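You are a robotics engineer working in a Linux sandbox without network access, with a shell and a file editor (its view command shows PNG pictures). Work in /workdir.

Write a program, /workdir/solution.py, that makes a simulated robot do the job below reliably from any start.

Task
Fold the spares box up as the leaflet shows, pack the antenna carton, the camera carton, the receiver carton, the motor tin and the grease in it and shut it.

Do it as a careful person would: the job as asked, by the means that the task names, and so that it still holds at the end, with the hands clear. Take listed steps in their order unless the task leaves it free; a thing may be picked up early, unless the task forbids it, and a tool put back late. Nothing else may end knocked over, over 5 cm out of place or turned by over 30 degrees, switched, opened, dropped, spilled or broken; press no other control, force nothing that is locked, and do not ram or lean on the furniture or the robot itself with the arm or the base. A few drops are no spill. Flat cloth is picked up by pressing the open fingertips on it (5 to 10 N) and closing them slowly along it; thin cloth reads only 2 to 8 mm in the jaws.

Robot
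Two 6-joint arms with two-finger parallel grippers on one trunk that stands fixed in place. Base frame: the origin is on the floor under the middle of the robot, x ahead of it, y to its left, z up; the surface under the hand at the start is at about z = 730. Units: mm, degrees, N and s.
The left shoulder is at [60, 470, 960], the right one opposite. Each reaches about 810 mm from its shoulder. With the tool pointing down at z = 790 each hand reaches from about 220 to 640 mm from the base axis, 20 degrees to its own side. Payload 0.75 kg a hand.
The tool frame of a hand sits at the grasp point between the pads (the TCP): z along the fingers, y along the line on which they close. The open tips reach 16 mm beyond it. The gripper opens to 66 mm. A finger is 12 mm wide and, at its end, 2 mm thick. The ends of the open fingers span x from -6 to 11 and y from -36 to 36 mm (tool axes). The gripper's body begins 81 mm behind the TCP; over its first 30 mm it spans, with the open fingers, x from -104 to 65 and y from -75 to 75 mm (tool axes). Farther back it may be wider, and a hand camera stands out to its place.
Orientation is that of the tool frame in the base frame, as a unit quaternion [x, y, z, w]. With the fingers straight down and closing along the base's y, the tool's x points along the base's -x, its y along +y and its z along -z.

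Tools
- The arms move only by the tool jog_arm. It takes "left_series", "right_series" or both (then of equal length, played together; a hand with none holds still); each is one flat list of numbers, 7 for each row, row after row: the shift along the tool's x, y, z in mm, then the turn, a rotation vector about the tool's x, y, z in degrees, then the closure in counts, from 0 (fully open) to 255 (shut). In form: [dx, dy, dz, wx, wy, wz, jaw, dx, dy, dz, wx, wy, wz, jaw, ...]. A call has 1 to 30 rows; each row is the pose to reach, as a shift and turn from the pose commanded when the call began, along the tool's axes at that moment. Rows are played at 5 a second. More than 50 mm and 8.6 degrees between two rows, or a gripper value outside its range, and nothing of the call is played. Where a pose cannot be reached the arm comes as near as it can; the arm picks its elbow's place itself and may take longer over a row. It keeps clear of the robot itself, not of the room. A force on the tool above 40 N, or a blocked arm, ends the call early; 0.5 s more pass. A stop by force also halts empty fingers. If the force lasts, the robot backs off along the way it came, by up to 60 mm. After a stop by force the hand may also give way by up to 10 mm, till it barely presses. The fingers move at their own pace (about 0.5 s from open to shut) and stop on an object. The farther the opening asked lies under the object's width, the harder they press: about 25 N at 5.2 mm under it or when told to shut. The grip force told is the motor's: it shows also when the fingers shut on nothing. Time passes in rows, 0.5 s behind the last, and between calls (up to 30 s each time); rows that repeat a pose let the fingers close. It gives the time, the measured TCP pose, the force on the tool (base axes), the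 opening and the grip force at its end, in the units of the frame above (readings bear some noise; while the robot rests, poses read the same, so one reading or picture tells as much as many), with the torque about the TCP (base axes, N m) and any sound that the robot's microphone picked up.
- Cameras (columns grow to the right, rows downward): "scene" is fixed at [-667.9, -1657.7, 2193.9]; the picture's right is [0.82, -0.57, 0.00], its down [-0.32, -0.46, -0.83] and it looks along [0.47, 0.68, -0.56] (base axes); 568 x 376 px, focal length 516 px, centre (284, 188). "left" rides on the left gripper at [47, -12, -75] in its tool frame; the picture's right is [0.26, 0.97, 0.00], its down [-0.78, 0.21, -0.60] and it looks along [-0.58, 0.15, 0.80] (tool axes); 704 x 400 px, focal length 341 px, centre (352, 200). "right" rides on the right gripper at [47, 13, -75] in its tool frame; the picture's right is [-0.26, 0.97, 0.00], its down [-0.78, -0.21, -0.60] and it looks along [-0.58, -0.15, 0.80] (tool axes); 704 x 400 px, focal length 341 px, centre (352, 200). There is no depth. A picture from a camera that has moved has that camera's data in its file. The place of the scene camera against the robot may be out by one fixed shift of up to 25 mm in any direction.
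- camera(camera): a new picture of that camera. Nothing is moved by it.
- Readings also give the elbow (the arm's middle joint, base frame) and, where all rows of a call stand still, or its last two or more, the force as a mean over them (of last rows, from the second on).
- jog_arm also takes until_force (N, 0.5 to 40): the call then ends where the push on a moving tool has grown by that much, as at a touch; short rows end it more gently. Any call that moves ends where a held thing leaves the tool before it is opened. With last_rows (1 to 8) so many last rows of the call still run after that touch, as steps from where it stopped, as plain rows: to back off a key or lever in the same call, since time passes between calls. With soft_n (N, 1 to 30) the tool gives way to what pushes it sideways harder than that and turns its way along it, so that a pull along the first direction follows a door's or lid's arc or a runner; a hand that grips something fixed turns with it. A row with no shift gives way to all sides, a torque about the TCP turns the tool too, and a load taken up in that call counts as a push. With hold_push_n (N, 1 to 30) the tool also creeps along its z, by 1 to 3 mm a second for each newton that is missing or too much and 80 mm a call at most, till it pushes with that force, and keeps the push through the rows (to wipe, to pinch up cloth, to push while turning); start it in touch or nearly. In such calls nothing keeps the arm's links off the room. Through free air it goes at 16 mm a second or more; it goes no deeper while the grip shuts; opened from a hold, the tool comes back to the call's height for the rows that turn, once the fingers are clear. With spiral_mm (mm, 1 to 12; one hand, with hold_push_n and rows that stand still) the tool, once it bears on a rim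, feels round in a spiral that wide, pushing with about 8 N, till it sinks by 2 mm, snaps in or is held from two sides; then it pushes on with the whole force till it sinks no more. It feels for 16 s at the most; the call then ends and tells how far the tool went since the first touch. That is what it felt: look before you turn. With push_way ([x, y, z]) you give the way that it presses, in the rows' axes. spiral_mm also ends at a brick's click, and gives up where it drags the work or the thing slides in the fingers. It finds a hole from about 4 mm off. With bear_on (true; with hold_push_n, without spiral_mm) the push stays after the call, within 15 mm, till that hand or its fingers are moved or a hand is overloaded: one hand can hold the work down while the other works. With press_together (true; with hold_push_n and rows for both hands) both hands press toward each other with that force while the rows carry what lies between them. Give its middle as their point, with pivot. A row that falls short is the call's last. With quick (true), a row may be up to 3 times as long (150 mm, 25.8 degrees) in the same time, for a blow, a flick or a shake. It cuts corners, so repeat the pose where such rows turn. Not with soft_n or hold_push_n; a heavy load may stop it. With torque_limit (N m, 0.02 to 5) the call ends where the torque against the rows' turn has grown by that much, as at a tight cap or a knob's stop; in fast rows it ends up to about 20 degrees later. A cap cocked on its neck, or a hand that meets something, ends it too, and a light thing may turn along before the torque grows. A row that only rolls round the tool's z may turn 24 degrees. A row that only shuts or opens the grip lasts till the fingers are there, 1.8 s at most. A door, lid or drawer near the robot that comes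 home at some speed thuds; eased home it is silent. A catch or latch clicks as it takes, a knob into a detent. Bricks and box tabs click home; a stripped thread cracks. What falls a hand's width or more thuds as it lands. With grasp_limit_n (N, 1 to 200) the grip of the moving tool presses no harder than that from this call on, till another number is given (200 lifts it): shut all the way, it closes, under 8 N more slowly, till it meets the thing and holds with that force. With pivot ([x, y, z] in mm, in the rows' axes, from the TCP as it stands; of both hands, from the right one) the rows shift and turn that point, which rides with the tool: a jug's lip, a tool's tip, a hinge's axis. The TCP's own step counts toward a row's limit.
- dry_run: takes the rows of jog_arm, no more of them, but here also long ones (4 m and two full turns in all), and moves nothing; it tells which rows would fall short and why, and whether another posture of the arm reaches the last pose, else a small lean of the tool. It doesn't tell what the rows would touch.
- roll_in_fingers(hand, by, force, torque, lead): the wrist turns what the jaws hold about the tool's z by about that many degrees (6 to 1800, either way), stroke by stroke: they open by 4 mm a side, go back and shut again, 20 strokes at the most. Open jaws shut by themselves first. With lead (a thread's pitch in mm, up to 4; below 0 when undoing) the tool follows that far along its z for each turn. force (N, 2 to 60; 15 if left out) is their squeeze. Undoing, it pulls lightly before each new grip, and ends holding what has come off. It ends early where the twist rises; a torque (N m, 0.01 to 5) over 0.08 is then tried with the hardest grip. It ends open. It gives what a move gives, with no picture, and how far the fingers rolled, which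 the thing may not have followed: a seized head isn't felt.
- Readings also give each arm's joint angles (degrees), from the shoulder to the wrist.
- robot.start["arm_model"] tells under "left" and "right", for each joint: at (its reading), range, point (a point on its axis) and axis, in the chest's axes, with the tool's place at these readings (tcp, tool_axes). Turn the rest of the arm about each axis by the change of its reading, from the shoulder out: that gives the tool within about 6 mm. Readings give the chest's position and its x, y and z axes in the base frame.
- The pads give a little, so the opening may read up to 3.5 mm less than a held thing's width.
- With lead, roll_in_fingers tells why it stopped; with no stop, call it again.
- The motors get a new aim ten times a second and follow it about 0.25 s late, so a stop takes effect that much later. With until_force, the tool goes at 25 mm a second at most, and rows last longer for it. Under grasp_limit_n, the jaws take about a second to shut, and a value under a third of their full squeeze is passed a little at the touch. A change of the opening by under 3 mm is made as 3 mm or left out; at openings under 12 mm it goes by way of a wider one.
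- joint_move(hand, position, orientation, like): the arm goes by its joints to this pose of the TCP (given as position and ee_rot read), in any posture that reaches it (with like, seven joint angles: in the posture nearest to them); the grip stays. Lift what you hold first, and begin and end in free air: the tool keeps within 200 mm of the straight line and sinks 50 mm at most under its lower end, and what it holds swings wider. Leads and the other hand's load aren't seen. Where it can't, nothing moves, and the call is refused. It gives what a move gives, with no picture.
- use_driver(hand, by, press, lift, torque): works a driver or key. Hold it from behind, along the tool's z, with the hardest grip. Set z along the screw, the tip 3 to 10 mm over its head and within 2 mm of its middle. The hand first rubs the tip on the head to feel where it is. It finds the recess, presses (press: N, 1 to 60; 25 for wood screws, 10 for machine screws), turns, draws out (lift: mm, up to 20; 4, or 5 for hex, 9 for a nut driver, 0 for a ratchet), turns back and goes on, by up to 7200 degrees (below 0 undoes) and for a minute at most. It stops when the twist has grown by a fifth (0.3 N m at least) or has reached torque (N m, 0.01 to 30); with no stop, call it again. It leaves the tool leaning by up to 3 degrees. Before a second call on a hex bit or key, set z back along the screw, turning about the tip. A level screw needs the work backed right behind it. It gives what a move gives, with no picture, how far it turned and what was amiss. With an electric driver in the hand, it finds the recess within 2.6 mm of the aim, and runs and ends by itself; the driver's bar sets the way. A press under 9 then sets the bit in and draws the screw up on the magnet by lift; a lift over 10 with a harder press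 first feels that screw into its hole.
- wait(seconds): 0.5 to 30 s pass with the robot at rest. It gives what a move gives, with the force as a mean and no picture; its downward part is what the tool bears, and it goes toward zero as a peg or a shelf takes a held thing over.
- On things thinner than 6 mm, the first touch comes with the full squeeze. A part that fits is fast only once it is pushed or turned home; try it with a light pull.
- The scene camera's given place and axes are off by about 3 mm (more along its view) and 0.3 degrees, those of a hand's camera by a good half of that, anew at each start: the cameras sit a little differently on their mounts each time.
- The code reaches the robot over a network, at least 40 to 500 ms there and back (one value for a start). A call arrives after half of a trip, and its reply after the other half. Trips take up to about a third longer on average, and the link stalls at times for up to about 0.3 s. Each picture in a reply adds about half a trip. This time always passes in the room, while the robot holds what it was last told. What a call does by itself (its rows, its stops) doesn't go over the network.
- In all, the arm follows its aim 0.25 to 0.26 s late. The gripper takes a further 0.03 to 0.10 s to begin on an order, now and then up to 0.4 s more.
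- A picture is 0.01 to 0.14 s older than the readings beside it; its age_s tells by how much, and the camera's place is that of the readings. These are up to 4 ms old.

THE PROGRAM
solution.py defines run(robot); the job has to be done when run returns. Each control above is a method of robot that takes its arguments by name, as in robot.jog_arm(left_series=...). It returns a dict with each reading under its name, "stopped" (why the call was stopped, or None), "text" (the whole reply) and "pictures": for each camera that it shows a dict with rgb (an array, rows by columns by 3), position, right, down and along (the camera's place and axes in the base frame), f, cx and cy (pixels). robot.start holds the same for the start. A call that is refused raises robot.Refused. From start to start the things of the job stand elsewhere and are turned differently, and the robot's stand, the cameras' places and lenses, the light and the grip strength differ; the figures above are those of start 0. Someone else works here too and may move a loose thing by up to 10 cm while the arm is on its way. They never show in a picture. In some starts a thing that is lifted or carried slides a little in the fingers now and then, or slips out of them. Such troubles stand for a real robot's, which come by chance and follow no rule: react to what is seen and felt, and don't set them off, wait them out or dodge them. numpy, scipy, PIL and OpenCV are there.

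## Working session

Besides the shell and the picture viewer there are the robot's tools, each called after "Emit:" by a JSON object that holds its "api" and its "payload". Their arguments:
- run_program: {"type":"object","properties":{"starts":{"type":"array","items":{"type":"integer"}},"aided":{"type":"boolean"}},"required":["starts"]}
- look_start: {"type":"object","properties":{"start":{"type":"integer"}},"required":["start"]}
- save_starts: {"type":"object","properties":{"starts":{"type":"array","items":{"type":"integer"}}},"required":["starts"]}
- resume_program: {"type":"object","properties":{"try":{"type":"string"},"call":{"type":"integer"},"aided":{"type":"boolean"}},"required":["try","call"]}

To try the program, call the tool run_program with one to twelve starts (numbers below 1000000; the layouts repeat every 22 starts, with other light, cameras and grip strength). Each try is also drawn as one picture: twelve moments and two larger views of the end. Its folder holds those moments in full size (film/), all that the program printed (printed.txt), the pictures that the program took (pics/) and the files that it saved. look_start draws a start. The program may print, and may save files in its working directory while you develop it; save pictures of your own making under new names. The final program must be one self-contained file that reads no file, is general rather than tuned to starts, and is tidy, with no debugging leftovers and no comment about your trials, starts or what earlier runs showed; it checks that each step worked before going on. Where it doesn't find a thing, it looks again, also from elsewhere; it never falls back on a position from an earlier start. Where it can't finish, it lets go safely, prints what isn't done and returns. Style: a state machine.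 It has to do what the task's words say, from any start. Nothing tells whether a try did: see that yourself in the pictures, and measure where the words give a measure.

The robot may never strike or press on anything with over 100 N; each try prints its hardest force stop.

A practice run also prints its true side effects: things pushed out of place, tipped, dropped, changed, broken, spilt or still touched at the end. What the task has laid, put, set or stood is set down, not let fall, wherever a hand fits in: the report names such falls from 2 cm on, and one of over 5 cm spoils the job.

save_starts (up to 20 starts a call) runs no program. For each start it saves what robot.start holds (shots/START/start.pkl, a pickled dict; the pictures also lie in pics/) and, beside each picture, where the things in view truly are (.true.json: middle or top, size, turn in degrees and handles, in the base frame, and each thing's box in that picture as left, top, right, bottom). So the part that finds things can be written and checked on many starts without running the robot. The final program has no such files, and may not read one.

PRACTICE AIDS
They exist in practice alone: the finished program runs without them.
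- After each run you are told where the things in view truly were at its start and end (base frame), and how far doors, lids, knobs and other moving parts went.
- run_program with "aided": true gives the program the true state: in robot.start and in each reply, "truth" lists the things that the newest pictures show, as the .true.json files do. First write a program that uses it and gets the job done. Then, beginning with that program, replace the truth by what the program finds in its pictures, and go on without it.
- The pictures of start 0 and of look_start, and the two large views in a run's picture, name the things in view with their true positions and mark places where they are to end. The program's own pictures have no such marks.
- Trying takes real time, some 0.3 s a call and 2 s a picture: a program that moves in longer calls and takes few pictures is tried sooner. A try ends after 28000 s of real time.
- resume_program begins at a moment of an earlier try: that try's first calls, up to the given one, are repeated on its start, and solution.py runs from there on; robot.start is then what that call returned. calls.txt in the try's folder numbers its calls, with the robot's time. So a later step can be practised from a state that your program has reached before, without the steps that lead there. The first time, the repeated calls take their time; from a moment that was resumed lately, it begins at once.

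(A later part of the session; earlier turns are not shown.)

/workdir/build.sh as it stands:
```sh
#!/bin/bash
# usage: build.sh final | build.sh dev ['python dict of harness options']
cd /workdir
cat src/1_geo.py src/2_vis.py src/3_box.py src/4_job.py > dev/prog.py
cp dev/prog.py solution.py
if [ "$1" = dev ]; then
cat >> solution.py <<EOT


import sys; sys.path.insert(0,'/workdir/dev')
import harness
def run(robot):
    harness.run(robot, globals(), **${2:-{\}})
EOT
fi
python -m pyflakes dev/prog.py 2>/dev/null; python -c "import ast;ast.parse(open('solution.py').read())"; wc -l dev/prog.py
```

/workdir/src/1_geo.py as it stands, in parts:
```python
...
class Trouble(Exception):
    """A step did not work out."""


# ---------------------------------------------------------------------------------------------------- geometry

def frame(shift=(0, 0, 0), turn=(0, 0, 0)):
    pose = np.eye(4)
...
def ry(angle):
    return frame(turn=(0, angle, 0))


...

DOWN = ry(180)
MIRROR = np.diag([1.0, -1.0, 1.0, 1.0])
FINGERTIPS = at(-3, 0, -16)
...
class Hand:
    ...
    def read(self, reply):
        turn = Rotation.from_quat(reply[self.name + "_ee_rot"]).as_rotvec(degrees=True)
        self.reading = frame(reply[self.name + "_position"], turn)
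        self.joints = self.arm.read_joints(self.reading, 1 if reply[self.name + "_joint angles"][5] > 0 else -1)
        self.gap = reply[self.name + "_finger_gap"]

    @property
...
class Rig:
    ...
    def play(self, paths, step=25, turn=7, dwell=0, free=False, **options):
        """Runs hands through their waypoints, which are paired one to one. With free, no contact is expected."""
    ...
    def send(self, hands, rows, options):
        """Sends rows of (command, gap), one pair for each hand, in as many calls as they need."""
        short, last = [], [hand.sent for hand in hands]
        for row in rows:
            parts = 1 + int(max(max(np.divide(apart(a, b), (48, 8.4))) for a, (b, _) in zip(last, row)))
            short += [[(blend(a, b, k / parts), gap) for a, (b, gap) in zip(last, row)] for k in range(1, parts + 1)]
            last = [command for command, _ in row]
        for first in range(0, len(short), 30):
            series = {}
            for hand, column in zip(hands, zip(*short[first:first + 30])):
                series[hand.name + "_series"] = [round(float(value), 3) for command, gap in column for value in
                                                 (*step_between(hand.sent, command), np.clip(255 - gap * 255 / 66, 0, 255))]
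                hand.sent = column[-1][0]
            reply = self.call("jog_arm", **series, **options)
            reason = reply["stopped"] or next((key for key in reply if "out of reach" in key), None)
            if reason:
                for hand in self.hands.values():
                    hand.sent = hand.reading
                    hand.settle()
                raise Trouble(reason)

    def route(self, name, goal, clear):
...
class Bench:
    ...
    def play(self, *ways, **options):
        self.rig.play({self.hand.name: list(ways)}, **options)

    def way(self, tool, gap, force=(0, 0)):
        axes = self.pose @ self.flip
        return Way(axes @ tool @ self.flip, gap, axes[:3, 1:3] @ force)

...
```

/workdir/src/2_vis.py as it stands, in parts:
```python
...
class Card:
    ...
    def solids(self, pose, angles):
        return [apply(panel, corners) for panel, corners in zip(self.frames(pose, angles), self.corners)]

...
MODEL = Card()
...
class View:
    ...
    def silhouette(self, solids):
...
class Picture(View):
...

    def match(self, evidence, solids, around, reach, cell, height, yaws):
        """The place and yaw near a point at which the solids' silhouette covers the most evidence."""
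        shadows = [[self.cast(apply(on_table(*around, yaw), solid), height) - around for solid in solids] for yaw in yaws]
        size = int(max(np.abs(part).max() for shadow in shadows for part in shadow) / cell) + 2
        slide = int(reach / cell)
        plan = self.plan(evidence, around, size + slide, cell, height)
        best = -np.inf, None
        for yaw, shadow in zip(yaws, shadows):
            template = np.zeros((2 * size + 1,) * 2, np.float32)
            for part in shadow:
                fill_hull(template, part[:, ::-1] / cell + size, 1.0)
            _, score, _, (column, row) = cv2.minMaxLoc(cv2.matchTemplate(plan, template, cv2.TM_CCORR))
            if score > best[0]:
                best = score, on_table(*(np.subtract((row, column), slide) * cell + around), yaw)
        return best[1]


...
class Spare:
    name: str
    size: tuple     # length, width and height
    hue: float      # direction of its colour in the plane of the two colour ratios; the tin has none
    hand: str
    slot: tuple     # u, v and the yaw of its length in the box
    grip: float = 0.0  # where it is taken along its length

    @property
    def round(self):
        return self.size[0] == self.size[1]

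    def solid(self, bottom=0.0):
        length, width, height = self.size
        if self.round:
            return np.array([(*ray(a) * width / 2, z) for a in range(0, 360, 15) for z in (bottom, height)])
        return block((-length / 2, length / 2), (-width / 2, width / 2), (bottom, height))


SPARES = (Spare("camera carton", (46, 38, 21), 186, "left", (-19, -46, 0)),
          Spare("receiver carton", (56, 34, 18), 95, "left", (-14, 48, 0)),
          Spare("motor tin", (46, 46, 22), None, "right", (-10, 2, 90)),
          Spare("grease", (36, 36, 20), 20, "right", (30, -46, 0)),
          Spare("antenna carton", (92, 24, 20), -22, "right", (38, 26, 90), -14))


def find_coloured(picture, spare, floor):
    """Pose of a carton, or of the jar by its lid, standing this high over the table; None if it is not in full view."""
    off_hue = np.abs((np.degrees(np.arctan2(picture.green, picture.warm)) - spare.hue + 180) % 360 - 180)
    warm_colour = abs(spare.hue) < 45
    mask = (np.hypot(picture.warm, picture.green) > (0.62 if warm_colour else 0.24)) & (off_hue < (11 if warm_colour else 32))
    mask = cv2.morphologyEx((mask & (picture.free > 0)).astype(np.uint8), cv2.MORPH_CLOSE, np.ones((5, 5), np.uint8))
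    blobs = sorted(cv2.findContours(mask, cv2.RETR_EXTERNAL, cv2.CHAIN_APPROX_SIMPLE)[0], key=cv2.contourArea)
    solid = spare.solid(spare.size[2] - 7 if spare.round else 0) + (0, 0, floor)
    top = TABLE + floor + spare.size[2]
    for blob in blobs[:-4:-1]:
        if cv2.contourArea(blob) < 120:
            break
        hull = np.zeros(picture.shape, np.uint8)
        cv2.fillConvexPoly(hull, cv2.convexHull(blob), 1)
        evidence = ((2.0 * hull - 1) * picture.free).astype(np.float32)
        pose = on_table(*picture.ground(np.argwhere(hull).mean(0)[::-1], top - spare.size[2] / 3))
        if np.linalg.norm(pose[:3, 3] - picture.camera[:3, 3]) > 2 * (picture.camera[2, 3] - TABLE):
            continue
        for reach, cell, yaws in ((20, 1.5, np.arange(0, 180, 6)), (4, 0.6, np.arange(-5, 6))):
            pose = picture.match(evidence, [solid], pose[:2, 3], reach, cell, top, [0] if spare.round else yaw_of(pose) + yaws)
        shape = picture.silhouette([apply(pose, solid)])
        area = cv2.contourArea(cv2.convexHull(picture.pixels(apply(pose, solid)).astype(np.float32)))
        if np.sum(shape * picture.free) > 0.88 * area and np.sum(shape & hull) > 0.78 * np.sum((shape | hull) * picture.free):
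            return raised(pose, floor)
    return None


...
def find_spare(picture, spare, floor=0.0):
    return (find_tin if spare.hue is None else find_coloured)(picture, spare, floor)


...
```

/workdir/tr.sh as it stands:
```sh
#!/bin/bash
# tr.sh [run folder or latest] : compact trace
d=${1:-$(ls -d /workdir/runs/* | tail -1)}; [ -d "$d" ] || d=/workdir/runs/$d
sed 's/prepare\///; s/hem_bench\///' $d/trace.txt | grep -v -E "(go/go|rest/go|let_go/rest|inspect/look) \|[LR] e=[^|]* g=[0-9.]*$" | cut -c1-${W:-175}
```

```bash
cd /workdir; cat dev/harness.py 2>/dev/null; cat dev/shots.py; ls runs* tries* 2>/dev/null | tail -20
```

```text
import sys,os,glob,pickle,time,traceback,io,numpy as np,cv2,enum
from collections import Counter
SHORT={'left side':'LS','right side':'RS','left front ear':'LFE','right front ear':'RFE','left back ear':'LBE','right back ear':'RBE','front wall':'FW','wall top':'WT','inner wall':'IW','back wall':'BW','lid':'LID','lid flap':'FLAP','left lid wing':'LW','right lid wing':'RW'}
MINE={'lid flap':'flap','left lid wing':'left wing','right lid wing':'right wing'}
def fmt(v,n=0): return '['+' '.join(f'{x:.{n}f}' for x in np.ravel(v))+']'
def run(robot,G,until=None,patch=None,pics=True,visits=None,troubles=None):
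    out=open('trace.txt','w',buffering=1); T={}; seen={}; S=dict(n=0,t=0,last=robot.start); summary=[]; shots=[]; J=[]
    def log(*a): print(*a,file=out)
    def note(r):
        for t in r.get('truth') or []: T[t['name']]=t
        if 'left_position' in r: S['last']=r; S['t']=r.get('t',S['t'])
    def changes():
        o=''
        for k,t in T.items():
            n=k[11:]
            if n in SHORT:
                if abs(t['now']-seen.get(n,0))>0.9: o+=f' {SHORT[n]}={t["now"]:.0f}'; seen[n]=t['now']
            elif k=='spares box' or k in [s.name for s in G['SPARES']]:
                v=np.array([*t['centre'],t['yaw'],t.get('tilt',0)])
                if k not in seen or np.abs(v-seen[k]).max()>1.5:
                    if k in seen: o+=f' {k.split()[-1] if k=="spares box" else k.split()[0]}={fmt(t["centre"])}@{t["yaw"]+90*(k=="spares box"):.0f}'+(f'/{t["tilt"]}' if t.get('tilt') else '')
                    seen[k]=v
        return o
    def where():
        f=sys._getframe(); names=[]
        while f:
            if f.f_globals is G and f.f_code.co_name not in('run','step','play','send','call','<genexpr>','<lambda>'): names.append(f.f_code.co_name); 
            f=f.f_back
        return '/'.join(names[::-1][1:][-3:] or names)
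    note(robot.start); changes()
    if patch: exec(open(patch).read(),G)
    if visits: G['Job'].VISITS=visits
    if troubles: G['Job'].TROUBLES=troubles
    job=G['Job'](robot) if 'left' in (robot.start.get('pictures') or {}) and robot.start.get('t',0)<0.01 else None
    classes={k:v for k,v in G.items() if isinstance(v,type) and getattr(v,'__module__',None)==G['__name__']}
    class Pk(pickle.Pickler):
        def persistent_id(s,o):
            if o is robot: return ('robot',)
            if isinstance(o,enum.Enum): return ('enum',type(o).__name__,o.name)
            if isinstance(o,type) and classes.get(o.__name__) is o: return ('class',o.__name__)
            if type(o).__name__=='Spare': return ('spare',o.name)
            if callable(o) and getattr(o,'hook',0): return ('none',)
    class Up(pickle.Unpickler):
        def persistent_load(s,p):
            return {'robot':lambda:robot,'enum':lambda:G[p[1]][p[2]],'class':lambda:G[p[1]],'spare':lambda:[x for x in G['SPARES'] if x.name==p[1]][0],'none':lambda:None}[p[0]]()
    def key(r): return (round(r.get('t',-1),1),*np.round(r['left_position'],0),*np.round(r['right_position'],0))
    ck=[]
    if job is None:
        for fn in sorted(glob.glob('/workdir/runs/*/ckpt.pkl'),reverse=True):
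            try: c=[c for c in pickle.load(open(fn,'rb')) if np.abs(np.subtract(c['key'],key(robot.start))).max()<1.1]
            except Exception: continue
            if c: c=c[-1]; job=Up(io.BytesIO(c['job'])).load(); S['n']=c['n']; T.update({**c['T'],**T}); changes(); log('resumed',fn,c['n']); break
        else: print('no checkpoint',key(robot.start)); return
        job.visits.clear(); job.troubles.clear()
    def call(self,control,**a):
        try: r=call0(self,control,**a)
        except G['Trouble'] as e: log('REFUSED',e); raise
        S['n']+=1; note(r); S['cam']=control=='camera'
        if control=='camera': S['shot']=r['pictures'][a['camera']]; return r
        o=f"#{S['n']} {S['t']:.0f}s {where()}"
        for h,hand in self.hands.items():
            if h+'_series' in a or a.get('hand')==h:
                o+=f" |{h[0].upper()} e={fmt(hand.pose[:3,3]-hand.aim.pose[:3,3],1)} F={fmt(r[h+'_wrist_force'])} g={r[h+'_finger_gap']:.1f}"
                J.append((S['n'],h,hand.arm.read_joints(hand.sent),hand.joints.copy(),hand.trend.copy(),hand.drift.copy(),float(np.linalg.norm(hand.aim.force)),where(),hand.arm.solve(hand.aim.pose),bool(r.get('stopped'))))
        if r.get('heard'): o+=' HEARD '+r['heard']
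        if r.get('stopped'): o+=' STOPPED '+r['stopped'][:80]
        o+=''.join(' !!'+k[:90] for k in r if 'out of reach' in k or 'short' in k)
        log(o+changes()); return r
    call0=G['Rig'].call; G['Rig'].call=call
    def take(self,name):
        p=take0(self,name); S['pic']=p
        if pics:
            fn=os.path.abspath(f"im_{S['n']:03d}.png"); cv2.imwrite(fn,S['shot']['rgb'][...,::-1])
            shots.append(dict(n=S['n'],name=name,file=fn,camera=p.camera,lens=(p.focal,p.centre,p.shape),white=p.white,free=np.packbits(p.free),T=dict(T),pose=job.box.pose,guesses=list(job.box.guesses),moved=job.box.moved,where=where(),joints=self.rig.hands[name].joints,mount=self.mounts[name]))
        return p
    take0=G['Cameras'].take; G['Cameras'].take=take
    def truebox():
        t=T['spares box']; return G['on_table'](*t['centre'][:2],t['yaw']+90)
    def measure(*a):
        t0=time.process_time(); f=measure0(*a); o=f"  #{S['n']} fit n={f.found} share={f.share:.2f} {time.process_time()-t0:.1f}s"
        if 'spares box' in T:
            d=G['step_between'](truebox(),f.pose); o+=f" err={fmt(d[[0,1,5]],1)}"
            for k,s in SHORT.items():
                tr=T.get('spares box '+k,{}).get('now',np.nan); e=f.angles[MINE.get(k,k)]
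                if abs(tr-e)>2.5 or MINE.get(k,k) in a[3]: o+=f' {s}:{e:.0f}/{tr:.0f}'
        else: o+=' '+fmt([*f.pose[:2,3],G['yaw_of'](f.pose)])+''.join(f' {s}:{f.angles[MINE.get(k,k)]:.0f}' for k,s in SHORT.items() if MINE.get(k,k) in a[3])
        log(o); return f
    measure0=G['measure']; G['measure']=measure
    def calibrate(arms,s,box):
        t0=time.process_time(); r=cal0(arms,s,box)
        log(f"  #{S['n']} calib {s[-1].name} misfit={r[1]:.0f} info={s[-1].information[0,0]:.0f} {time.process_time()-t0:.1f}s"+(f" err={fmt(G['step_between'](truebox(),r[0])[[0,1,5]],1)}" if 'spares box' in T else '')); return r
    cal0=G['calibrate']; G['calibrate']=calibrate
    def spot(self,pic,spare):
        p=spot0(self,pic,spare); t=T.get(spare.name)
        if p is None:
            if 'survey' not in where(): log(f"  #{S['n']} {spare.name} NOT SEEN")
        else: log(f"  #{S['n']} {spare.name} {fmt(p[:3,3])}"+(f" err={fmt(p[:2,3]-t['centre'][:2],1)} {0 if spare.round else (G['yaw_of'](p)-t['yaw']+90)%180-90:.0f}" if t else ''))
        return p
    spot0=G['Stock'].spot; G['Stock'].spot=spot
    def pr(*a): s=' '.join(map(str,a)); log('PRINT',s); summary.append(f"#{S['n']} {s[:150]}")
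    G['print']=pr; G['log']=log; G['TRUTH']=T
    class Stop(Exception): pass
    def step(self):
        if until and self.state.name==until: raise Stop
        if not S.get('cam'):
            pass
        b=io.BytesIO(); Pk(b).dump(self); 
        log(f"== {self.state.name} {self.visits[self.state]} at call {S['n']}")
        step0(self)
    def prepared(self,*a,**k):
        return prep0(self,*a,**k)
    step0=G['Job'].step
    def step(self):
        b=io.BytesIO(); Pk(b).dump(self); ck.append(dict(key=key(S['last']),n=S['n'],job=b.getvalue(),T=dict(T)))
        pickle.dump(ck,open('ckpt.pkl','wb')); pickle.dump(shots,open('shots.pkl','wb'))
        log(f"== {self.state.name} {self.visits[self.state]} at call {S['n']}")
        if until and self.state.name==until: raise Stop
        step0(self)
    G['Job'].step=step
    try: job.run()
    except Stop: pass
    except Exception: s=traceback.format_exc(); log(s); summary.append(s[-700:])
    finally:
        pickle.dump(J,open('joints.pkl','wb'))
        pickle.dump(shots,open('shots.pkl','wb'))
        summary.append(f"{job.state.name} t={S['t']:.0f} "+' '.join(f'{k.name[:3]}{v}' for k,v in job.visits.items()))
        log('END',summary[-1]); print('\n'.join(summary[-7:]))
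import sys,pickle,glob,numpy as np,cv2
sys.path.insert(0,'/workdir/dev')
import prog as P
def load(run):
    out=[]
    for s in pickle.load(open(f'/workdir/runs/{run}/shots.pkl','rb')):
        s['run']=run; s['file']=f"/workdir/runs/{run}/im_{s['n']:03d}.png"; out.append(s)
    return out
def pic(s):
    rgb=cv2.imread(s['file'])[...,::-1]
    p=P.Picture(s['camera'],s['lens'],[],rgb,s['white'])
    p.free=np.unpackbits(s['free'])[:rgb.shape[0]*rgb.shape[1]].reshape(rgb.shape[:2])
    p.usable=p.usable*p.free; p.card=p.card*p.free; p.rgb=rgb
    return p
def montage(ims,cols=2,fn='/workdir/dev/v.png',scale=1):
    h=max(i.shape[0] for i in ims); w=max(i.shape[1] for i in ims)
    M=np.zeros((h*((len(ims)+cols-1)//cols),w*cols,3),np.uint8)
    for k,i in enumerate(ims): M[k//cols*h:k//cols*h+i.shape[0],k%cols*w:k%cols*w+i.shape[1]]=i
    cv2.imwrite(fn,cv2.resize(M,None,fx=scale,fy=scale,interpolation=cv2.INTER_AREA)[...,::-1])
049_start6
050_start6
051_start6
052_start6
053_start0
053_start11
053_start17
053_start19
053_start3
053_start8
054_start0
054_start19
054_start8
055_start0
056_start0
057_start0
058_start13
058_start19
058_start3
058_start8
```

```bash
cd /workdir; nproc; for r in 054_start0 054_start8 054_start19 055_start0 057_start0; do grep -E "prepare \|" runs/$r/trace.txt | cut -c1-130; done | head -30; echo; grep -E "pry" runs/057_start0/trace.txt runs/054_start8/trace.txt -h | cut -c1-170 | head -44
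```

```text
2
#113 253s side/prepare |L e=[0.6 -0.9 0.9] F=[-4 6 22] g=0.0
#137 301s side/prepare |R e=[-0.4 0.9 0.6] F=[-2 -4 25] g=0.0
#141 316s side/prepare |L e=[2.3 -0.2 1.4] F=[-6 7 25] g=0.0
#170 381s side/prepare |R e=[1.8 2.5 1.1] F=[-6 -10 28] g=0.0 box=[317 7 731]@-3
#125 305s side/prepare |L e=[2.8 -0.4 1.5] F=[-4 6 24] g=0.0
#148 358s side/prepare |R e=[1.9 1.3 0.4] F=[-4 -7 23] g=0.0
#170 405s side/prepare |R e=[1.0 -0.3 0.3] F=[-1 -2 22] g=0.0
#197 450s ear/prepare |L e=[1.1 -2.3 1.0] F=[-3 7 32] g=0.0 box=[313 -5 731]@0
#241 562s raise_front/hem_bench/prepare |L e=[1.7 -0.3 1.0] F=[-5 9 27] g=0.0
#282 645s lock_hem/hem_bench/prepare |L e=[0.8 -0.2 0.8] F=[-4 7 28] g=0.0 box=[328 -65 731]@89
#310 700s lock_hem/hem_bench/prepare |L e=[1.0 -1.4 1.1] F=[-5 9 28] g=0.0
#790 1570s lock_hem/hem_bench/prepare |L e=[1.0 -0.6 0.8] F=[1 -0 23] g=0.0
#280 643s lock_hem/hem_bench/prepare |L e=[1.0 -2.2 1.0] F=[-6 8 29] g=0.0 box=[328 -66 731]@89
#306 692s flap/prepare |R e=[1.6 2.0 1.1] F=[-4 -8 28] g=0.0
#351 790s wing/prepare |L e=[1.0 -0.9 0.7] F=[-2 5 25] g=0.0
#374 837s wing/prepare |R e=[1.6 2.4 0.6] F=[-1 -4 23] g=0.0

#309 698s pry/go/go |L e=[2.4 0.2 -0.4] F=[-4 3 4] g=18.4
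#310 699s pry/go/go |L e=[4.0 -0.6 1.3] F=[5 -4 -5] g=18.4
#311 700s pry/go/go |L e=[-0.5 0.2 -0.4] F=[4 -3 -6] g=18.4
#312 701s flap/pry |L e=[-1.9 -0.3 4.8] F=[-14 13 24] g=18.9
#313 703s flap/pry/push_on |L e=[-0.8 -1.9 0.6] F=[-5 19 5] g=21.2 |R e=[1.8 1.9 1.2] F=[-5 -19 27] g=0.0
#314 706s flap/pry/push_on |L e=[-10.6 -18.3 5.7] F=[5 -4 -5] g=18.4 |R e=[1.6 3.5 1.1] F=[0 -8 24] g=0.0 FLAP=3
#315 708s flap/pry/push_on |L e=[-0.6 -1.3 1.3] F=[6 -3 -4] g=18.4 |R e=[1.6 3.8 1.1] F=[-2 -5 27] g=0.0
#322 725s pry/go/go |L e=[1.5 -0.5 -0.9] F=[-4 4 4] g=18.4
#323 725s pry/go/go |L e=[3.1 -1.7 -0.0] F=[6 -4 -5] g=18.4
#324 726s pry/go/go |L e=[-0.9 0.7 0.4] F=[5 -3 -6] g=18.4
#325 727s flap/pry |L e=[-0.6 -0.6 4.8] F=[-11 10 18] g=18.9
#326 730s flap/pry/push_on |L e=[-2.6 -2.3 0.8] F=[-7 23 6] g=21.4 |R e=[1.7 3.7 1.1] F=[-4 -16 26] g=0.0
#327 732s flap/pry/push_on |L e=[-7.5 -12.0 1.7] F=[7 -2 -10] g=18.6 |R e=[1.6 4.6 1.2] F=[1 -4 23] g=0.0 box=[329 -64 732]@89 FLAP=67
#328 735s flap/pry/push_on |L e=[-1.0 -1.9 2.2] F=[6 -3 -7] g=18.4 |R e=[1.6 4.7 1.0] F=[-1 -3 26] g=0.0 FLAP=32
#354 796s pry/go/go |R e=[1.2 -0.4 -2.6] F=[1 1 3] g=30.4
#355 797s pry/go/go |R e=[1.3 -0.3 -0.8] F=[4 5 -5] g=30.4
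#356 798s pry/go/go |R e=[0.5 -0.5 -0.0] F=[5 4 -5] g=30.4
#357 799s wing/pry |R e=[-1.1 -1.1 3.8] F=[-6 -11 17] g=32.0
#358 801s wing/pry/push_on |L e=[1.0 -1.0 0.9] F=[-4 15 28] g=0.0 |R e=[-1.3 1.3 0.3] F=[-2 -20 4] g=33.1
#359 804s wing/pry/push_on |L e=[0.7 -1.8 0.7] F=[-2 12 26] g=0.0 |R e=[-1.4 7.9 6.4] F=[8 0 -0] g=31.1 LW=63
#360 806s wing/pry/push_on |L e=[0.8 -1.9 0.8] F=[-2 4 26] g=0.0 |R e=[-1.3 0.7 0.5] F=[4 6 -3] g=30.4 LW=29
#377 844s pry/go/go |L e=[-1.9 1.5 -1.4] F=[1 -1 3] g=30.1
#378 844s pry/go/go |L e=[0.4 -0.7 -0.3] F=[-4 5 2] g=30.1
#379 846s wing/pry |L e=[2.2 -2.6 4.5] F=[-5 7 14] g=30.6
#380 847s wing/pry/push_on |L e=[1.0 -1.1 0.6] F=[-3 20 6] g=32.9 |R e=[1.6 2.3 0.5] F=[-4 -14 28] g=0.0
#381 850s wing/pry/push_on |L e=[0.7 -6.8 5.6] F=[4 3 4] g=31.1 |R e=[1.7 2.8 0.5] F=[-4 -12 27] g=0.0 RW=61
#382 852s wing/pry/push_on |L e=[1.1 -0.0 -1.1] F=[6 -6 -4] g=30.1 |R e=[1.7 2.8 0.5] F=[-1 -4 27] g=0.0 RW=27
#144 322s pry/go/go |R e=[-0.6 0.3 -3.9] F=[2 2 2] g=65.9
#145 323s pry/go/go |R e=[-0.2 -2.3 -4.5] F=[2 4 -6] g=65.9
#146 325s pry/go/go |R e=[-2.0 -0.7 -1.4] F=[3 4 -4] g=65.9
#147 326s side/pry |R e=[-0.4 0.5 4.1] F=[-5 -8 8] g=65.9
#148 328s side/pry/push_on |L e=[2.6 -3.3 1.2] F=[-2 11 22] g=0.0 |R e=[-13.3 24.9 10.4] F=[-4 -5 1] g=65.9 box=[315 5 731]@-3 motor=[413 -147 741]@-39
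#149 330s side/pry/push_on |L e=[2.6 -3.5 1.3] F=[-0 -1 24] g=0.0 |R e=[0.3 3.7 3.1] F=[5 5 -5] g=65.9
#152 337s pry/go/go |R e=[-0.4 -0.9 -0.3] F=[1 1 3] g=65.9
#153 338s side/pry |R e=[-0.6 -1.8 4.1] F=[-9 -12 20] g=65.9
#154 340s side/pry/push_on |L e=[2.7 -4.0 1.2] F=[-1 10 22] g=0.0 |R e=[-1.5 0.8 1.0] F=[-6 -20 2] g=65.9
#155 343s side/pry/push_on |L e=[2.9 -4.0 1.1] F=[0 5 22] g=0.0 |R e=[-0.9 2.0 3.0] F=[2 -5 4] g=65.9 RS=50
#156 345s side/pry/push_on |L e=[2.8 -4.1 1.2] F=[-1 -2 20] g=0.0 |R e=[1.0 -0.9 -0.8] F=[6 6 -4] g=65.9 RS=21
#173 388s pry/go/go |L e=[0.9 2.6 -0.4] F=[1 -0 3] g=65.9
#174 388s pry/go/go |L e=[0.3 0.5 -1.5] F=[-2 4 2] g=65.9
#175 390s pry/go/go |L e=[-0.4 0.3 -1.1] F=[-0 0 -6] g=65.9
#176 391s side/pry |L e=[2.3 -1.9 4.9] F=[-4 5 9] g=65.9
#177 393s side/pry/push_on |L e=[0.7 0.2 0.1] F=[-3 20 3] g=66.2 |R e=[2.3 3.2 1.1] F=[-4 -16 29] g=0.0
#178 396s side/pry/push_on |L e=[0.3 -0.3 1.4] F=[8 1 0] g=65.9 |R e=[2.6 3.6 1.1] F=[-5 -13 26] g=0.0 LS=48
```

```bash
cd /workdir; W=150 ./tr.sh 057_start0 | sed -n '/== PACK 0/,$p' | grep -v "^  #" | head -120
```

```text
== PACK 0 at call 388
#392 882s bring/carry/go |R e=[0.9 -1.4 -2.1] F=[2 1 3] g=36.3
#393 883s bring/carry/go |R e=[1.1 -1.5 -2.1] F=[-1 -1 -3] g=36.3
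#394 884s bring/carry/go |R e=[-0.5 -0.7 -1.4] F=[-0 1 -4] g=36.3
#395 886s bring/carry |R e=[0.1 1.4 1.0] F=[2 2 6] g=2.1 box=[468 1 731]@180
#396 891s bring/carry |R e=[0.7 2.7 2.8] F=[-2 -7 1] g=1.8 box=[328 -28 733]@89/1
#397 893s bring/carry |R e=[-1.1 1.7 0.8] F=[0 1 -5] g=29.9
#401 905s move/take/go |L e=[0.5 2.6 0.9] F=[2 -1 4] g=63.7
#403 907s move/take/go |L e=[1.7 0.6 0.7] F=[2 -0 1] g=53.8
#404 908s move/take/go |L e=[0.7 0.9 -1.1] F=[12 -1 -2] g=53.8
#405 908s move/take/go |L e=[-1.9 0.4 -4.0] F=[15 -3 -3] g=53.8
#406 909s move/take |L e=[-1.1 -1.3 2.0] F=[-5 1 2] g=53.8
#407 912s move/take |L e=[-1.3 -1.4 1.4] F=[-4 1 4] g=37.0
#408 913s move |L e=[-1.8 -0.9 -2.0] F=[1 -0 -5] g=37.0 camera=[567 302 781]@47
#409 918s move |L e=[-2.4 -0.7 2.5] F=[-8 12 1] g=37.0 camera=[370 -46 801]@89
#410 919s move |L e=[1.8 0.4 0.4] F=[2 -2 3] g=37.0 camera=[374 -45 769]@89
#411 921s move |L e=[0.3 1.2 1.7] F=[-8 11 7] g=37.0 box=[328 -29 731]@89 camera=[373 -44 744]@89
#412 923s move |L e=[0.7 3.1 -4.9] F=[1 -2 -5] g=43.9
#413 928s move/locate/look |L e=[1.7 1.0 0.5] F=[-10 12 0] g=66.0
== PACK 1 at call 414
#415 932s move/take/go |L e=[-0.7 2.5 0.9] F=[1 -0 2] g=66.0
#417 934s move/take/go |L e=[0.2 2.1 0.3] F=[1 -1 2] g=50.1
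#418 935s move/take/go |L e=[-1.2 0.5 -1.6] F=[-6 0 2] g=50.1
#419 936s move/take/go |L e=[-0.3 -0.4 -3.0] F=[10 -1 -3] g=50.1
#420 937s move/take |L e=[-0.6 -1.5 1.0] F=[-2 1 2] g=50.1
#421 939s move/take |L e=[-0.4 -1.6 -0.2] F=[-1 -0 5] g=32.4
#422 940s move |L e=[-0.6 -1.8 -2.2] F=[-0 -0 -5] g=32.4 receiver=[573 421 780]@49
#423 947s move |L e=[-0.7 -1.2 1.9] F=[-6 12 0] g=32.4 receiver=[278 -41 801]@90
#424 948s move |L e=[0.1 -0.2 -1.1] F=[1 -3 3] g=32.4 receiver=[279 -40 767]@90
#425 950s move |L e=[-0.0 1.9 0.3] F=[-4 11 6] g=32.4 receiver=[278 -38 742]@90
#426 952s move |L e=[0.2 1.4 -3.3] F=[1 -1 -5] g=40.5 box=[325 -32 732]@89 receiver=[276 -38 742]@89
#427 957s move/locate/look |L e=[-0.2 0.6 -4.1] F=[6 -13 -2] g=63.5
== PACK 2 at call 428
#429 961s take/rest/go |L e=[-0.1 0.8 3.1] F=[6 -4 -1] g=63.5 camera=[372 -46 743]@89
#430 963s move/take/go |R e=[-1.9 0.3 -3.2] F=[-4 -1 2] g=66.0
#432 965s move/take/go |R e=[2.1 1.9 2.2] F=[1 1 2] g=62.1
#433 966s move/take/go |R e=[-0.2 0.5 0.1] F=[-0 0 2] g=62.1
#434 967s move/take |R e=[0.4 0.2 -0.3] F=[1 1 3] g=62.1
#435 969s move/take |R e=[0.4 -0.0 -1.0] F=[4 2 8] g=44.4
#436 970s move |R e=[1.1 -0.2 -2.2] F=[0 -0 -5] g=44.4 motor=[509 -338 780]@135/1
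#437 975s move |R e=[-0.7 1.6 0.7] F=[-4 -8 1] g=44.4 motor=[325 -37 798]@134
#438 976s move |R e=[-0.2 -0.8 -0.7] F=[0 1 3] g=44.4 motor=[325 -39 766]@134
#439 977s move |R e=[0.4 -0.3 3.9] F=[-2 -3 11] g=44.4 motor=[326 -38 744]@134
#440 980s move |R e=[-0.1 -1.0 -2.6] F=[0 1 -4] g=52.4
#441 982s move/locate/look |R e=[0.1 0.9 0.6] F=[-7 -9 -0] g=66.0
== PACK 3 at call 442
#443 988s move/take/go |R e=[-0.4 -1.1 -1.2] F=[0 0 3] g=66.0
#445 990s move/take/go |R e=[-0.5 0.2 1.0] F=[1 0 3] g=52.2
#446 991s move/take |R e=[-2.2 -0.0 -2.3] F=[-2 0 3] g=52.2
#447 993s move/take |R e=[-2.0 -0.2 -2.5] F=[1 0 3] g=35.0 grease=[332 -467 740]@156
#448 994s move |R e=[2.2 -0.3 0.1] F=[-0 -0 -4] g=35.0 grease=[336 -467 786]@156/1
#449 1000s move |R e=[-3.5 0.2 -0.4] F=[-4 -5 2] g=35.0 grease=[371 2 799]@156
#450 1001s move |R e=[-0.0 -1.3 -2.5] F=[-2 -3 2] g=35.0 grease=[374 1 767]@155/1
#451 1002s move |R e=[1.1 0.2 0.7] F=[-0 -0 2] g=35.0 grease=[375 3 743]@155/1
#452 1005s move |R e=[2.1 -0.2 -2.4] F=[1 1 -4] g=42.1 box=[328 -32 731]@89 receiver=[279 -38 742]@89 motor=[328 -39 744]@134 grease=[377 2 743]@154 c
#453 1009s move/locate/look |R e=[1.9 0.3 -3.1] F=[9 10 -2] g=66.0
== PACK 4 at call 454
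#455 1014s move/take/go |R e=[1.5 0.5 4.1] F=[1 -1 3] g=66.0
#457 1015s move/take/go |R e=[1.0 -1.0 0.8] F=[0 0 2] g=40.2
#458 1016s move/take/go |R e=[0.8 -0.1 -0.1] F=[1 0 3] g=40.2
#459 1017s move/take |R e=[-0.6 0.3 -1.2] F=[1 -1 2] g=40.2
#460 1019s move/take |R e=[-0.9 -0.2 -2.5] F=[2 -0 6] g=22.5
#461 1021s move |R e=[-0.3 0.0 -2.8] F=[1 0 -5] g=22.5 antenna=[503 -448 783]@-55/1
#462 1026s move |R e=[-3.4 -0.3 1.5] F=[-6 -10 -0] g=22.5 antenna=[302 10 801]@-1/1
#463 1028s move |R e=[1.7 -2.3 -2.8] F=[-4 -5 2] g=22.5 antenna=[307 8 766]@-1/1
#464 1029s move |R e=[2.6 -0.8 1.2] F=[-0 -3 5] g=22.5 antenna=[307 9 744]@-1/1
#465 1031s move |R e=[2.7 0.3 -2.5] F=[1 1 -4] g=29.7
#466 1034s move/locate/look |R e=[0.6 0.1 2.0] F=[-2 -4 1] g=65.8
== PACK 5 at call 467
#468 1036s move/take/go |R e=[-0.3 -0.8 -9.1] F=[3 6 -1] g=65.8
#470 1038s move/take/go |R e=[4.4 1.6 7.0] F=[1 1 3] g=40.0
#471 1038s move/take/go |R e=[0.3 0.6 0.1] F=[0 0 2] g=40.0
#472 1040s move/take |R e=[-1.8 1.6 2.9] F=[-1 -1 6] g=39.8
#473 1042s move/take |R e=[-2.2 0.8 0.6] F=[-0 -0 6] g=22.5
#474 1043s move |R e=[-2.7 -1.0 -3.4] F=[1 1 -5] g=22.5 box=[327 -34 731]@88 antenna=[307 6 783]@-1/1 receiver=[278 -40 742]@89 motor=[326 -41 744]@13
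#475 1045s move |R e=[-1.3 -1.0 -1.4] F=[-1 -1 -3] g=22.5 antenna=[303 9 798]@-2/1
#476 1046s move |R e=[-1.5 -1.8 0.8] F=[-0 -0 2] g=22.5 antenna=[303 8 769]@-1
#477 1047s move |R e=[-0.9 -0.7 1.4] F=[-1 -3 4] g=22.5 antenna=[304 10 743]@-1
#478 1050s move |R e=[-0.4 -0.3 -4.1] F=[1 1 -5] g=29.7
#479 1052s move/locate/look |R e=[0.3 0.2 1.7] F=[2 3 1] g=65.5
== PACK 6 at call 480
== SHUT 0 at call 480
#485 1062s raise_back/back_the_box |R e=[0.9 1.1 0.8] F=[-3 -4 4] g=0.0 box=[327 -28 731]@89 antenna=[304 15 743]@-1 receiver=[278 -34 742]@89 motor=[
#489 1069s raise_back/crease_back |L e=[4.9 0.2 1.2] F=[-0 3 3] g=2.1 FW=90 FLAP=67
#490 1072s raise_back/crease_back |L e=[4.3 2.7 7.5] F=[-5 10 -0] g=1.8 box=[332 -26 735]@90/3 antenna=[307 16 749]@1/3 receiver=[283 -34 746]@91/3 mo
#491 1074s raise_back/crease_back |L e=[1.9 2.6 0.1] F=[5 -5 -3] g=2.1 box=[331 -27 733]@91/1 antenna=[306 15 744]@1/1 receiver=[282 -35 744]@91/1 mot
#492 1077s raise_back/crease_back |L e=[0.8 2.0 -0.3] F=[0 1 -6] g=23.9 box=[332 -27 731]@90 receiver=[282 -35 742]@91 LID=1
== SHUT 1 at call 492
#493 1079s inspect/look |L e=[-0.7 1.6 2.8] F=[-5 9 -1] g=66.0 BW=16
#500 1092s shut/back_the_box |R e=[0.8 -0.3 0.5] F=[-3 -4 4] g=0.0
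#504 1102s shut |L e=[-2.8 30.2 34.1] F=[0 -0 4] g=47.1 BW=91 LID=9
#505 1105s shut |L e=[-3.7 -0.8 -4.9] F=[-1 5 2] g=61.2 box=[330 -28 731]@91 antenna=[304 14 743]@2 receiver=[281 -37 742]@92 motor=[330 -37 744]@137 
#506 1108s shut |L e=[-4.0 -1.3 -4.3] F=[0 0 -1] g=61.2 |R e=[0.0 0.5 -0.6] F=[1 -1 -5] g=0.0
#507 1111s shut |L e=[-6.7 -2.1 -3.7] F=[-5 11 7] g=58.9 |R e=[0.7 0.7 1.2] F=[2 -4 2] g=0.0 box=[327 -30 731]@92 antenna=[302 12 743]@2 receiver=[279
#508 1112s shut |L e=[-8.1 -2.1 -6.6] F=[1 0 4] g=58.9 |R e=[-2.4 0.1 -0.9] F=[5 4 -6] g=0.0 receiver=[277 -39 742]@92 LID=88 FLAP=90
#509 1113s shut |L e=[-8.2 -2.2 -2.7] F=[-6 8 12] g=56.1 antenna=[301 10 743]@3 BW=91 RBE=94 LBE=94 LID=93 FLAP=88
#510 1117s shut |L e=[-2.2 3.7 -5.0] F=[6 -7 -4] g=66.0 BW=87 RBE=89 LID=96 camera=[372 -43 743]@92 FLAP=84 RW=91
#511 1120s let_go/rest/go |L e=[-1.3 1.2 -0.8] F=[6 -4 -1] g=66.0 LW=92
== SHUT 2 at call 512
#513 1127s inspect/look |L e=[-1.5 -0.5 -1.5] F=[-7 15 -2] g=66.0 LBE=89
PRINT The box is folded, packed and shut.
END DONE t=1131 HEM2 FLA3 WIN3 PAC7 SHU3
```

```bash
cd /workdir; cp -r src src_058; python - <<'EOF'
import re
def sub(fn, old, new, count=1):
    s=open(fn).read()
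    assert s.count(old)>=1, (fn, old[:60])
    if count==1: assert s.count(old)==1, (fn, 'multi', old[:60])
    open(fn,'w').write(s.replace(old,new))
G,V,B,J='src/1_geo.py','src/2_vis.py','src/3_box.py','src/4_job.py'

# ---- geometry / rig
sub(G,'''    """A step did not work out."""
''','''    """A step did not work out."""


class LostHold(Trouble):
    """What the fingers held has left them."""
''')
sub(G,'''DOWN = ry(180)
''','''def common_area(*solids):
    """The area that two convex solids share when seen from above."""
    return cv2.intersectConvexConvex(*(cv2.convexHull(solid[:, :2].astype(np.float32)) for solid in solids))[0]


DOWN = ry(180)
''')
sub(G,'''        self.gap = reply[self.name + "_finger_gap"]
''','''        self.gap, self.load = reply[self.name + "_finger_gap"], reply[self.name + "_wrist_force"][2]
''')
sub(G,'''                raise Trouble(reason)
''','''                raise (LostHold if "left the tool" in reason else Trouble)(reason)

    def insist(self, name, way, **options):
        """Moves a hand whose fingers may lose their hold on the way; both hands then take up their aims again."""
        aims = {hand.name: [way if hand.name == name else hand.aim] for hand in self.hands.values()}
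        try:
            self.play({name: [way]}, **options)
        except LostHold:
            self.play(aims, **options)

    def press(self, name, ways, limit):
        """Goes on through waypoints one at a time, till the hand reads this much upward force."""
        for way in ways:
            if self.hands[name].load > limit:
                return
            self.play({name: [way]})
''')
sub(G,'''    def way(self, tool, gap, force=(0, 0)):
''','''    def press(self, ways, limit):
        self.rig.press(self.hand.name, ways, limit)

    def way(self, tool, gap, force=(0, 0)):
''')

# ---- vision
sub(V,'''    def match(self, evidence, solids,''','''    def agreement(self, pose, angles):
        """The share of the model's silhouette, and of the card next to it, on which model and picture agree."""
        shape = self.silhouette(MODEL.solids(pose, angles))
        near = cv2.dilate(shape, np.ones((41, 41), np.uint8))
        card, other = self.card > 0.5, self.card < -0.5
        return np.sum(card * shape) / max(np.sum(card * near) + np.sum(other * shape), 1)

    def match(self, evidence, solids,''')
sub(V,'''    hue: float      # direction of its colour in the plane of the two colour ratios; the tin has none
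    hand: str
    slot: tuple     # u, v and the yaw of its length in the box
    grip: float = 0.0  # where it is taken along its length
''','''    colour: tuple   # hue in the plane of the two colour ratios, its tolerance, least strength; the tin has none
    hand: str
    slot: tuple     # u, v and the yaw of its length in the box
    grip: float = 0.0    # where it is taken along its length
    between: tuple = ()  # the spares between which it has to fit
''')
sub(V,'''SPARES = (Spare("camera carton", (46, 38, 21), 186, "left", (-19, -46, 0)),
          Spare("receiver carton", (56, 34, 18), 95, "left", (-14, 48, 0)),
          Spare("motor tin", (46, 46, 22), None, "right", (-10, 2, 90)),
          Spare("grease", (36, 36, 20), 20, "right", (30, -46, 0)),
          Spare("antenna carton", (92, 24, 20), -22, "right", (38, 26, 90), -14))
''','''SMALL_CARTONS = (Spare("camera carton", (46, 38, 21), (186, 32, 0.24), "left", (-19, -46, 0)),
                 Spare("receiver carton", (56, 34, 18), (95, 32, 0.24), "left", (-14, 48, 0)))
SPARES = (*SMALL_CARTONS,
          Spare("motor tin", (46, 46, 22), None, "right", (-10, 2, 90), between=SMALL_CARTONS),
          Spare("grease", (36, 36, 20), (21, 7, 0.7), "right", (30, -46, 0)),
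          Spare("antenna carton", (92, 24, 20), (-22, 11, 0.62), "right", (38, 26, 90), grip=-14))
''')
sub(V,'''    off_hue = np.abs((np.degrees(np.arctan2(picture.green, picture.warm)) - spare.hue + 180) % 360 - 180)
    warm_colour = abs(spare.hue) < 45
    mask = (np.hypot(picture.warm, picture.green) > (0.62 if warm_colour else 0.24)) & (off_hue < (11 if warm_colour else 32))
    mask = cv2.morphologyEx((mask & (picture.free > 0)).astype(np.uint8), cv2.MORPH_CLOSE, np.ones((5, 5), np.uint8))
''','''    hue, tolerance, strength = spare.colour
    off_hue = np.abs((np.degrees(np.arctan2(picture.green, picture.warm)) - hue + 180) % 360 - 180)
    mask = picture.free * ((np.hypot(picture.warm, picture.green) > strength) & (off_hue < tolerance))
    for operation, size in ((cv2.MORPH_OPEN, 3), (cv2.MORPH_CLOSE, 5)):
        mask = cv2.morphologyEx(mask, operation, np.ones((size, size), np.uint8))
''')
sub(V,'np.sum(shape & hull) > 0.78 *','np.sum(shape & hull) > 0.7 *')
sub(V,'(find_tin if spare.hue is None else find_coloured)','(find_coloured if spare.colour else find_tin)')
EOF
./build.sh final; cat dev/tintest.py; ls runs/058_start8 runs/058_start8/pics | head -30; cat runs/058_start8/pics/$(ls runs/058_start8/pics | grep json | tail -1) | head -c 600
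```

```text
1692 dev/prog.py
import sys,time; sys.path.insert(0,'/workdir/dev')
from shots import *
import inspect
src=inspect.getsource(P.find_tin).replace("best = 0.22, None","best = 0.01, None").replace("    if place is None","    SC[0]=best[0]\n    if place is None")
P.SC=[0]; exec(src,P.__dict__)
pos=[];neg=[];miss=[]
for run in sys.argv[1:]:
    for s in load(run):
        t=s['T'].get('motor tin')
        if not t or ('calib' in s['where'] and s['n']%3): continue
        p=pic(s); top=t['centre'][2]+11; c=np.array(t['centre'][:2])
        vis=p.plan(p.free,c+(3,0),22,1.0,top).mean()
        t0=time.time(); r=P.find_tin(p,P.SPARES[2],3*(top>753.5)); dt=time.time()-t0
        if r is not None and np.linalg.norm(r[:2,3]-c)<25: pos.append(f"{run[-2:]}:{s['n']}={P.SC[0]:.2f}{(r[:2,3]-c).round().astype(int)}")
        elif r is not None: neg.append((round(P.SC[0],2),run[-2:],s['n']))
        if vis>0.95 and not (r is not None and np.linalg.norm(r[:2,3]-c)<25): miss.append((run[-2:],s['n']))
print(' '.join(pos)); print(sorted(neg)[::-1][:12]); print(miss,dt)
runs/058_start8:
calls.txt
film
film.png
pics
printed.txt
solution.py

runs/058_start8/pics:
000_left.json
000_left.png
000_right.json
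000_right.png
000_scene.json
000_scene.png
006_left.json
006_left.png
009_left.json
009_left.png
012_left.json
012_left.png
015_left.json
015_left.png
018_left.json
018_left.png
021_left.json
021_left.png
024_left.json
024_left.png
029_left.json
{"position": [202.9, -21.0, 1129.4], "right": [-0.5054, 0.854, -0.1234], "down": [0.803, 0.5178, 0.2952], "along": [0.3159, 0.0502, -0.9475], "f": 340.6, "cx": 352.0, "cy": 200.0, "age_s": 0.117}
```

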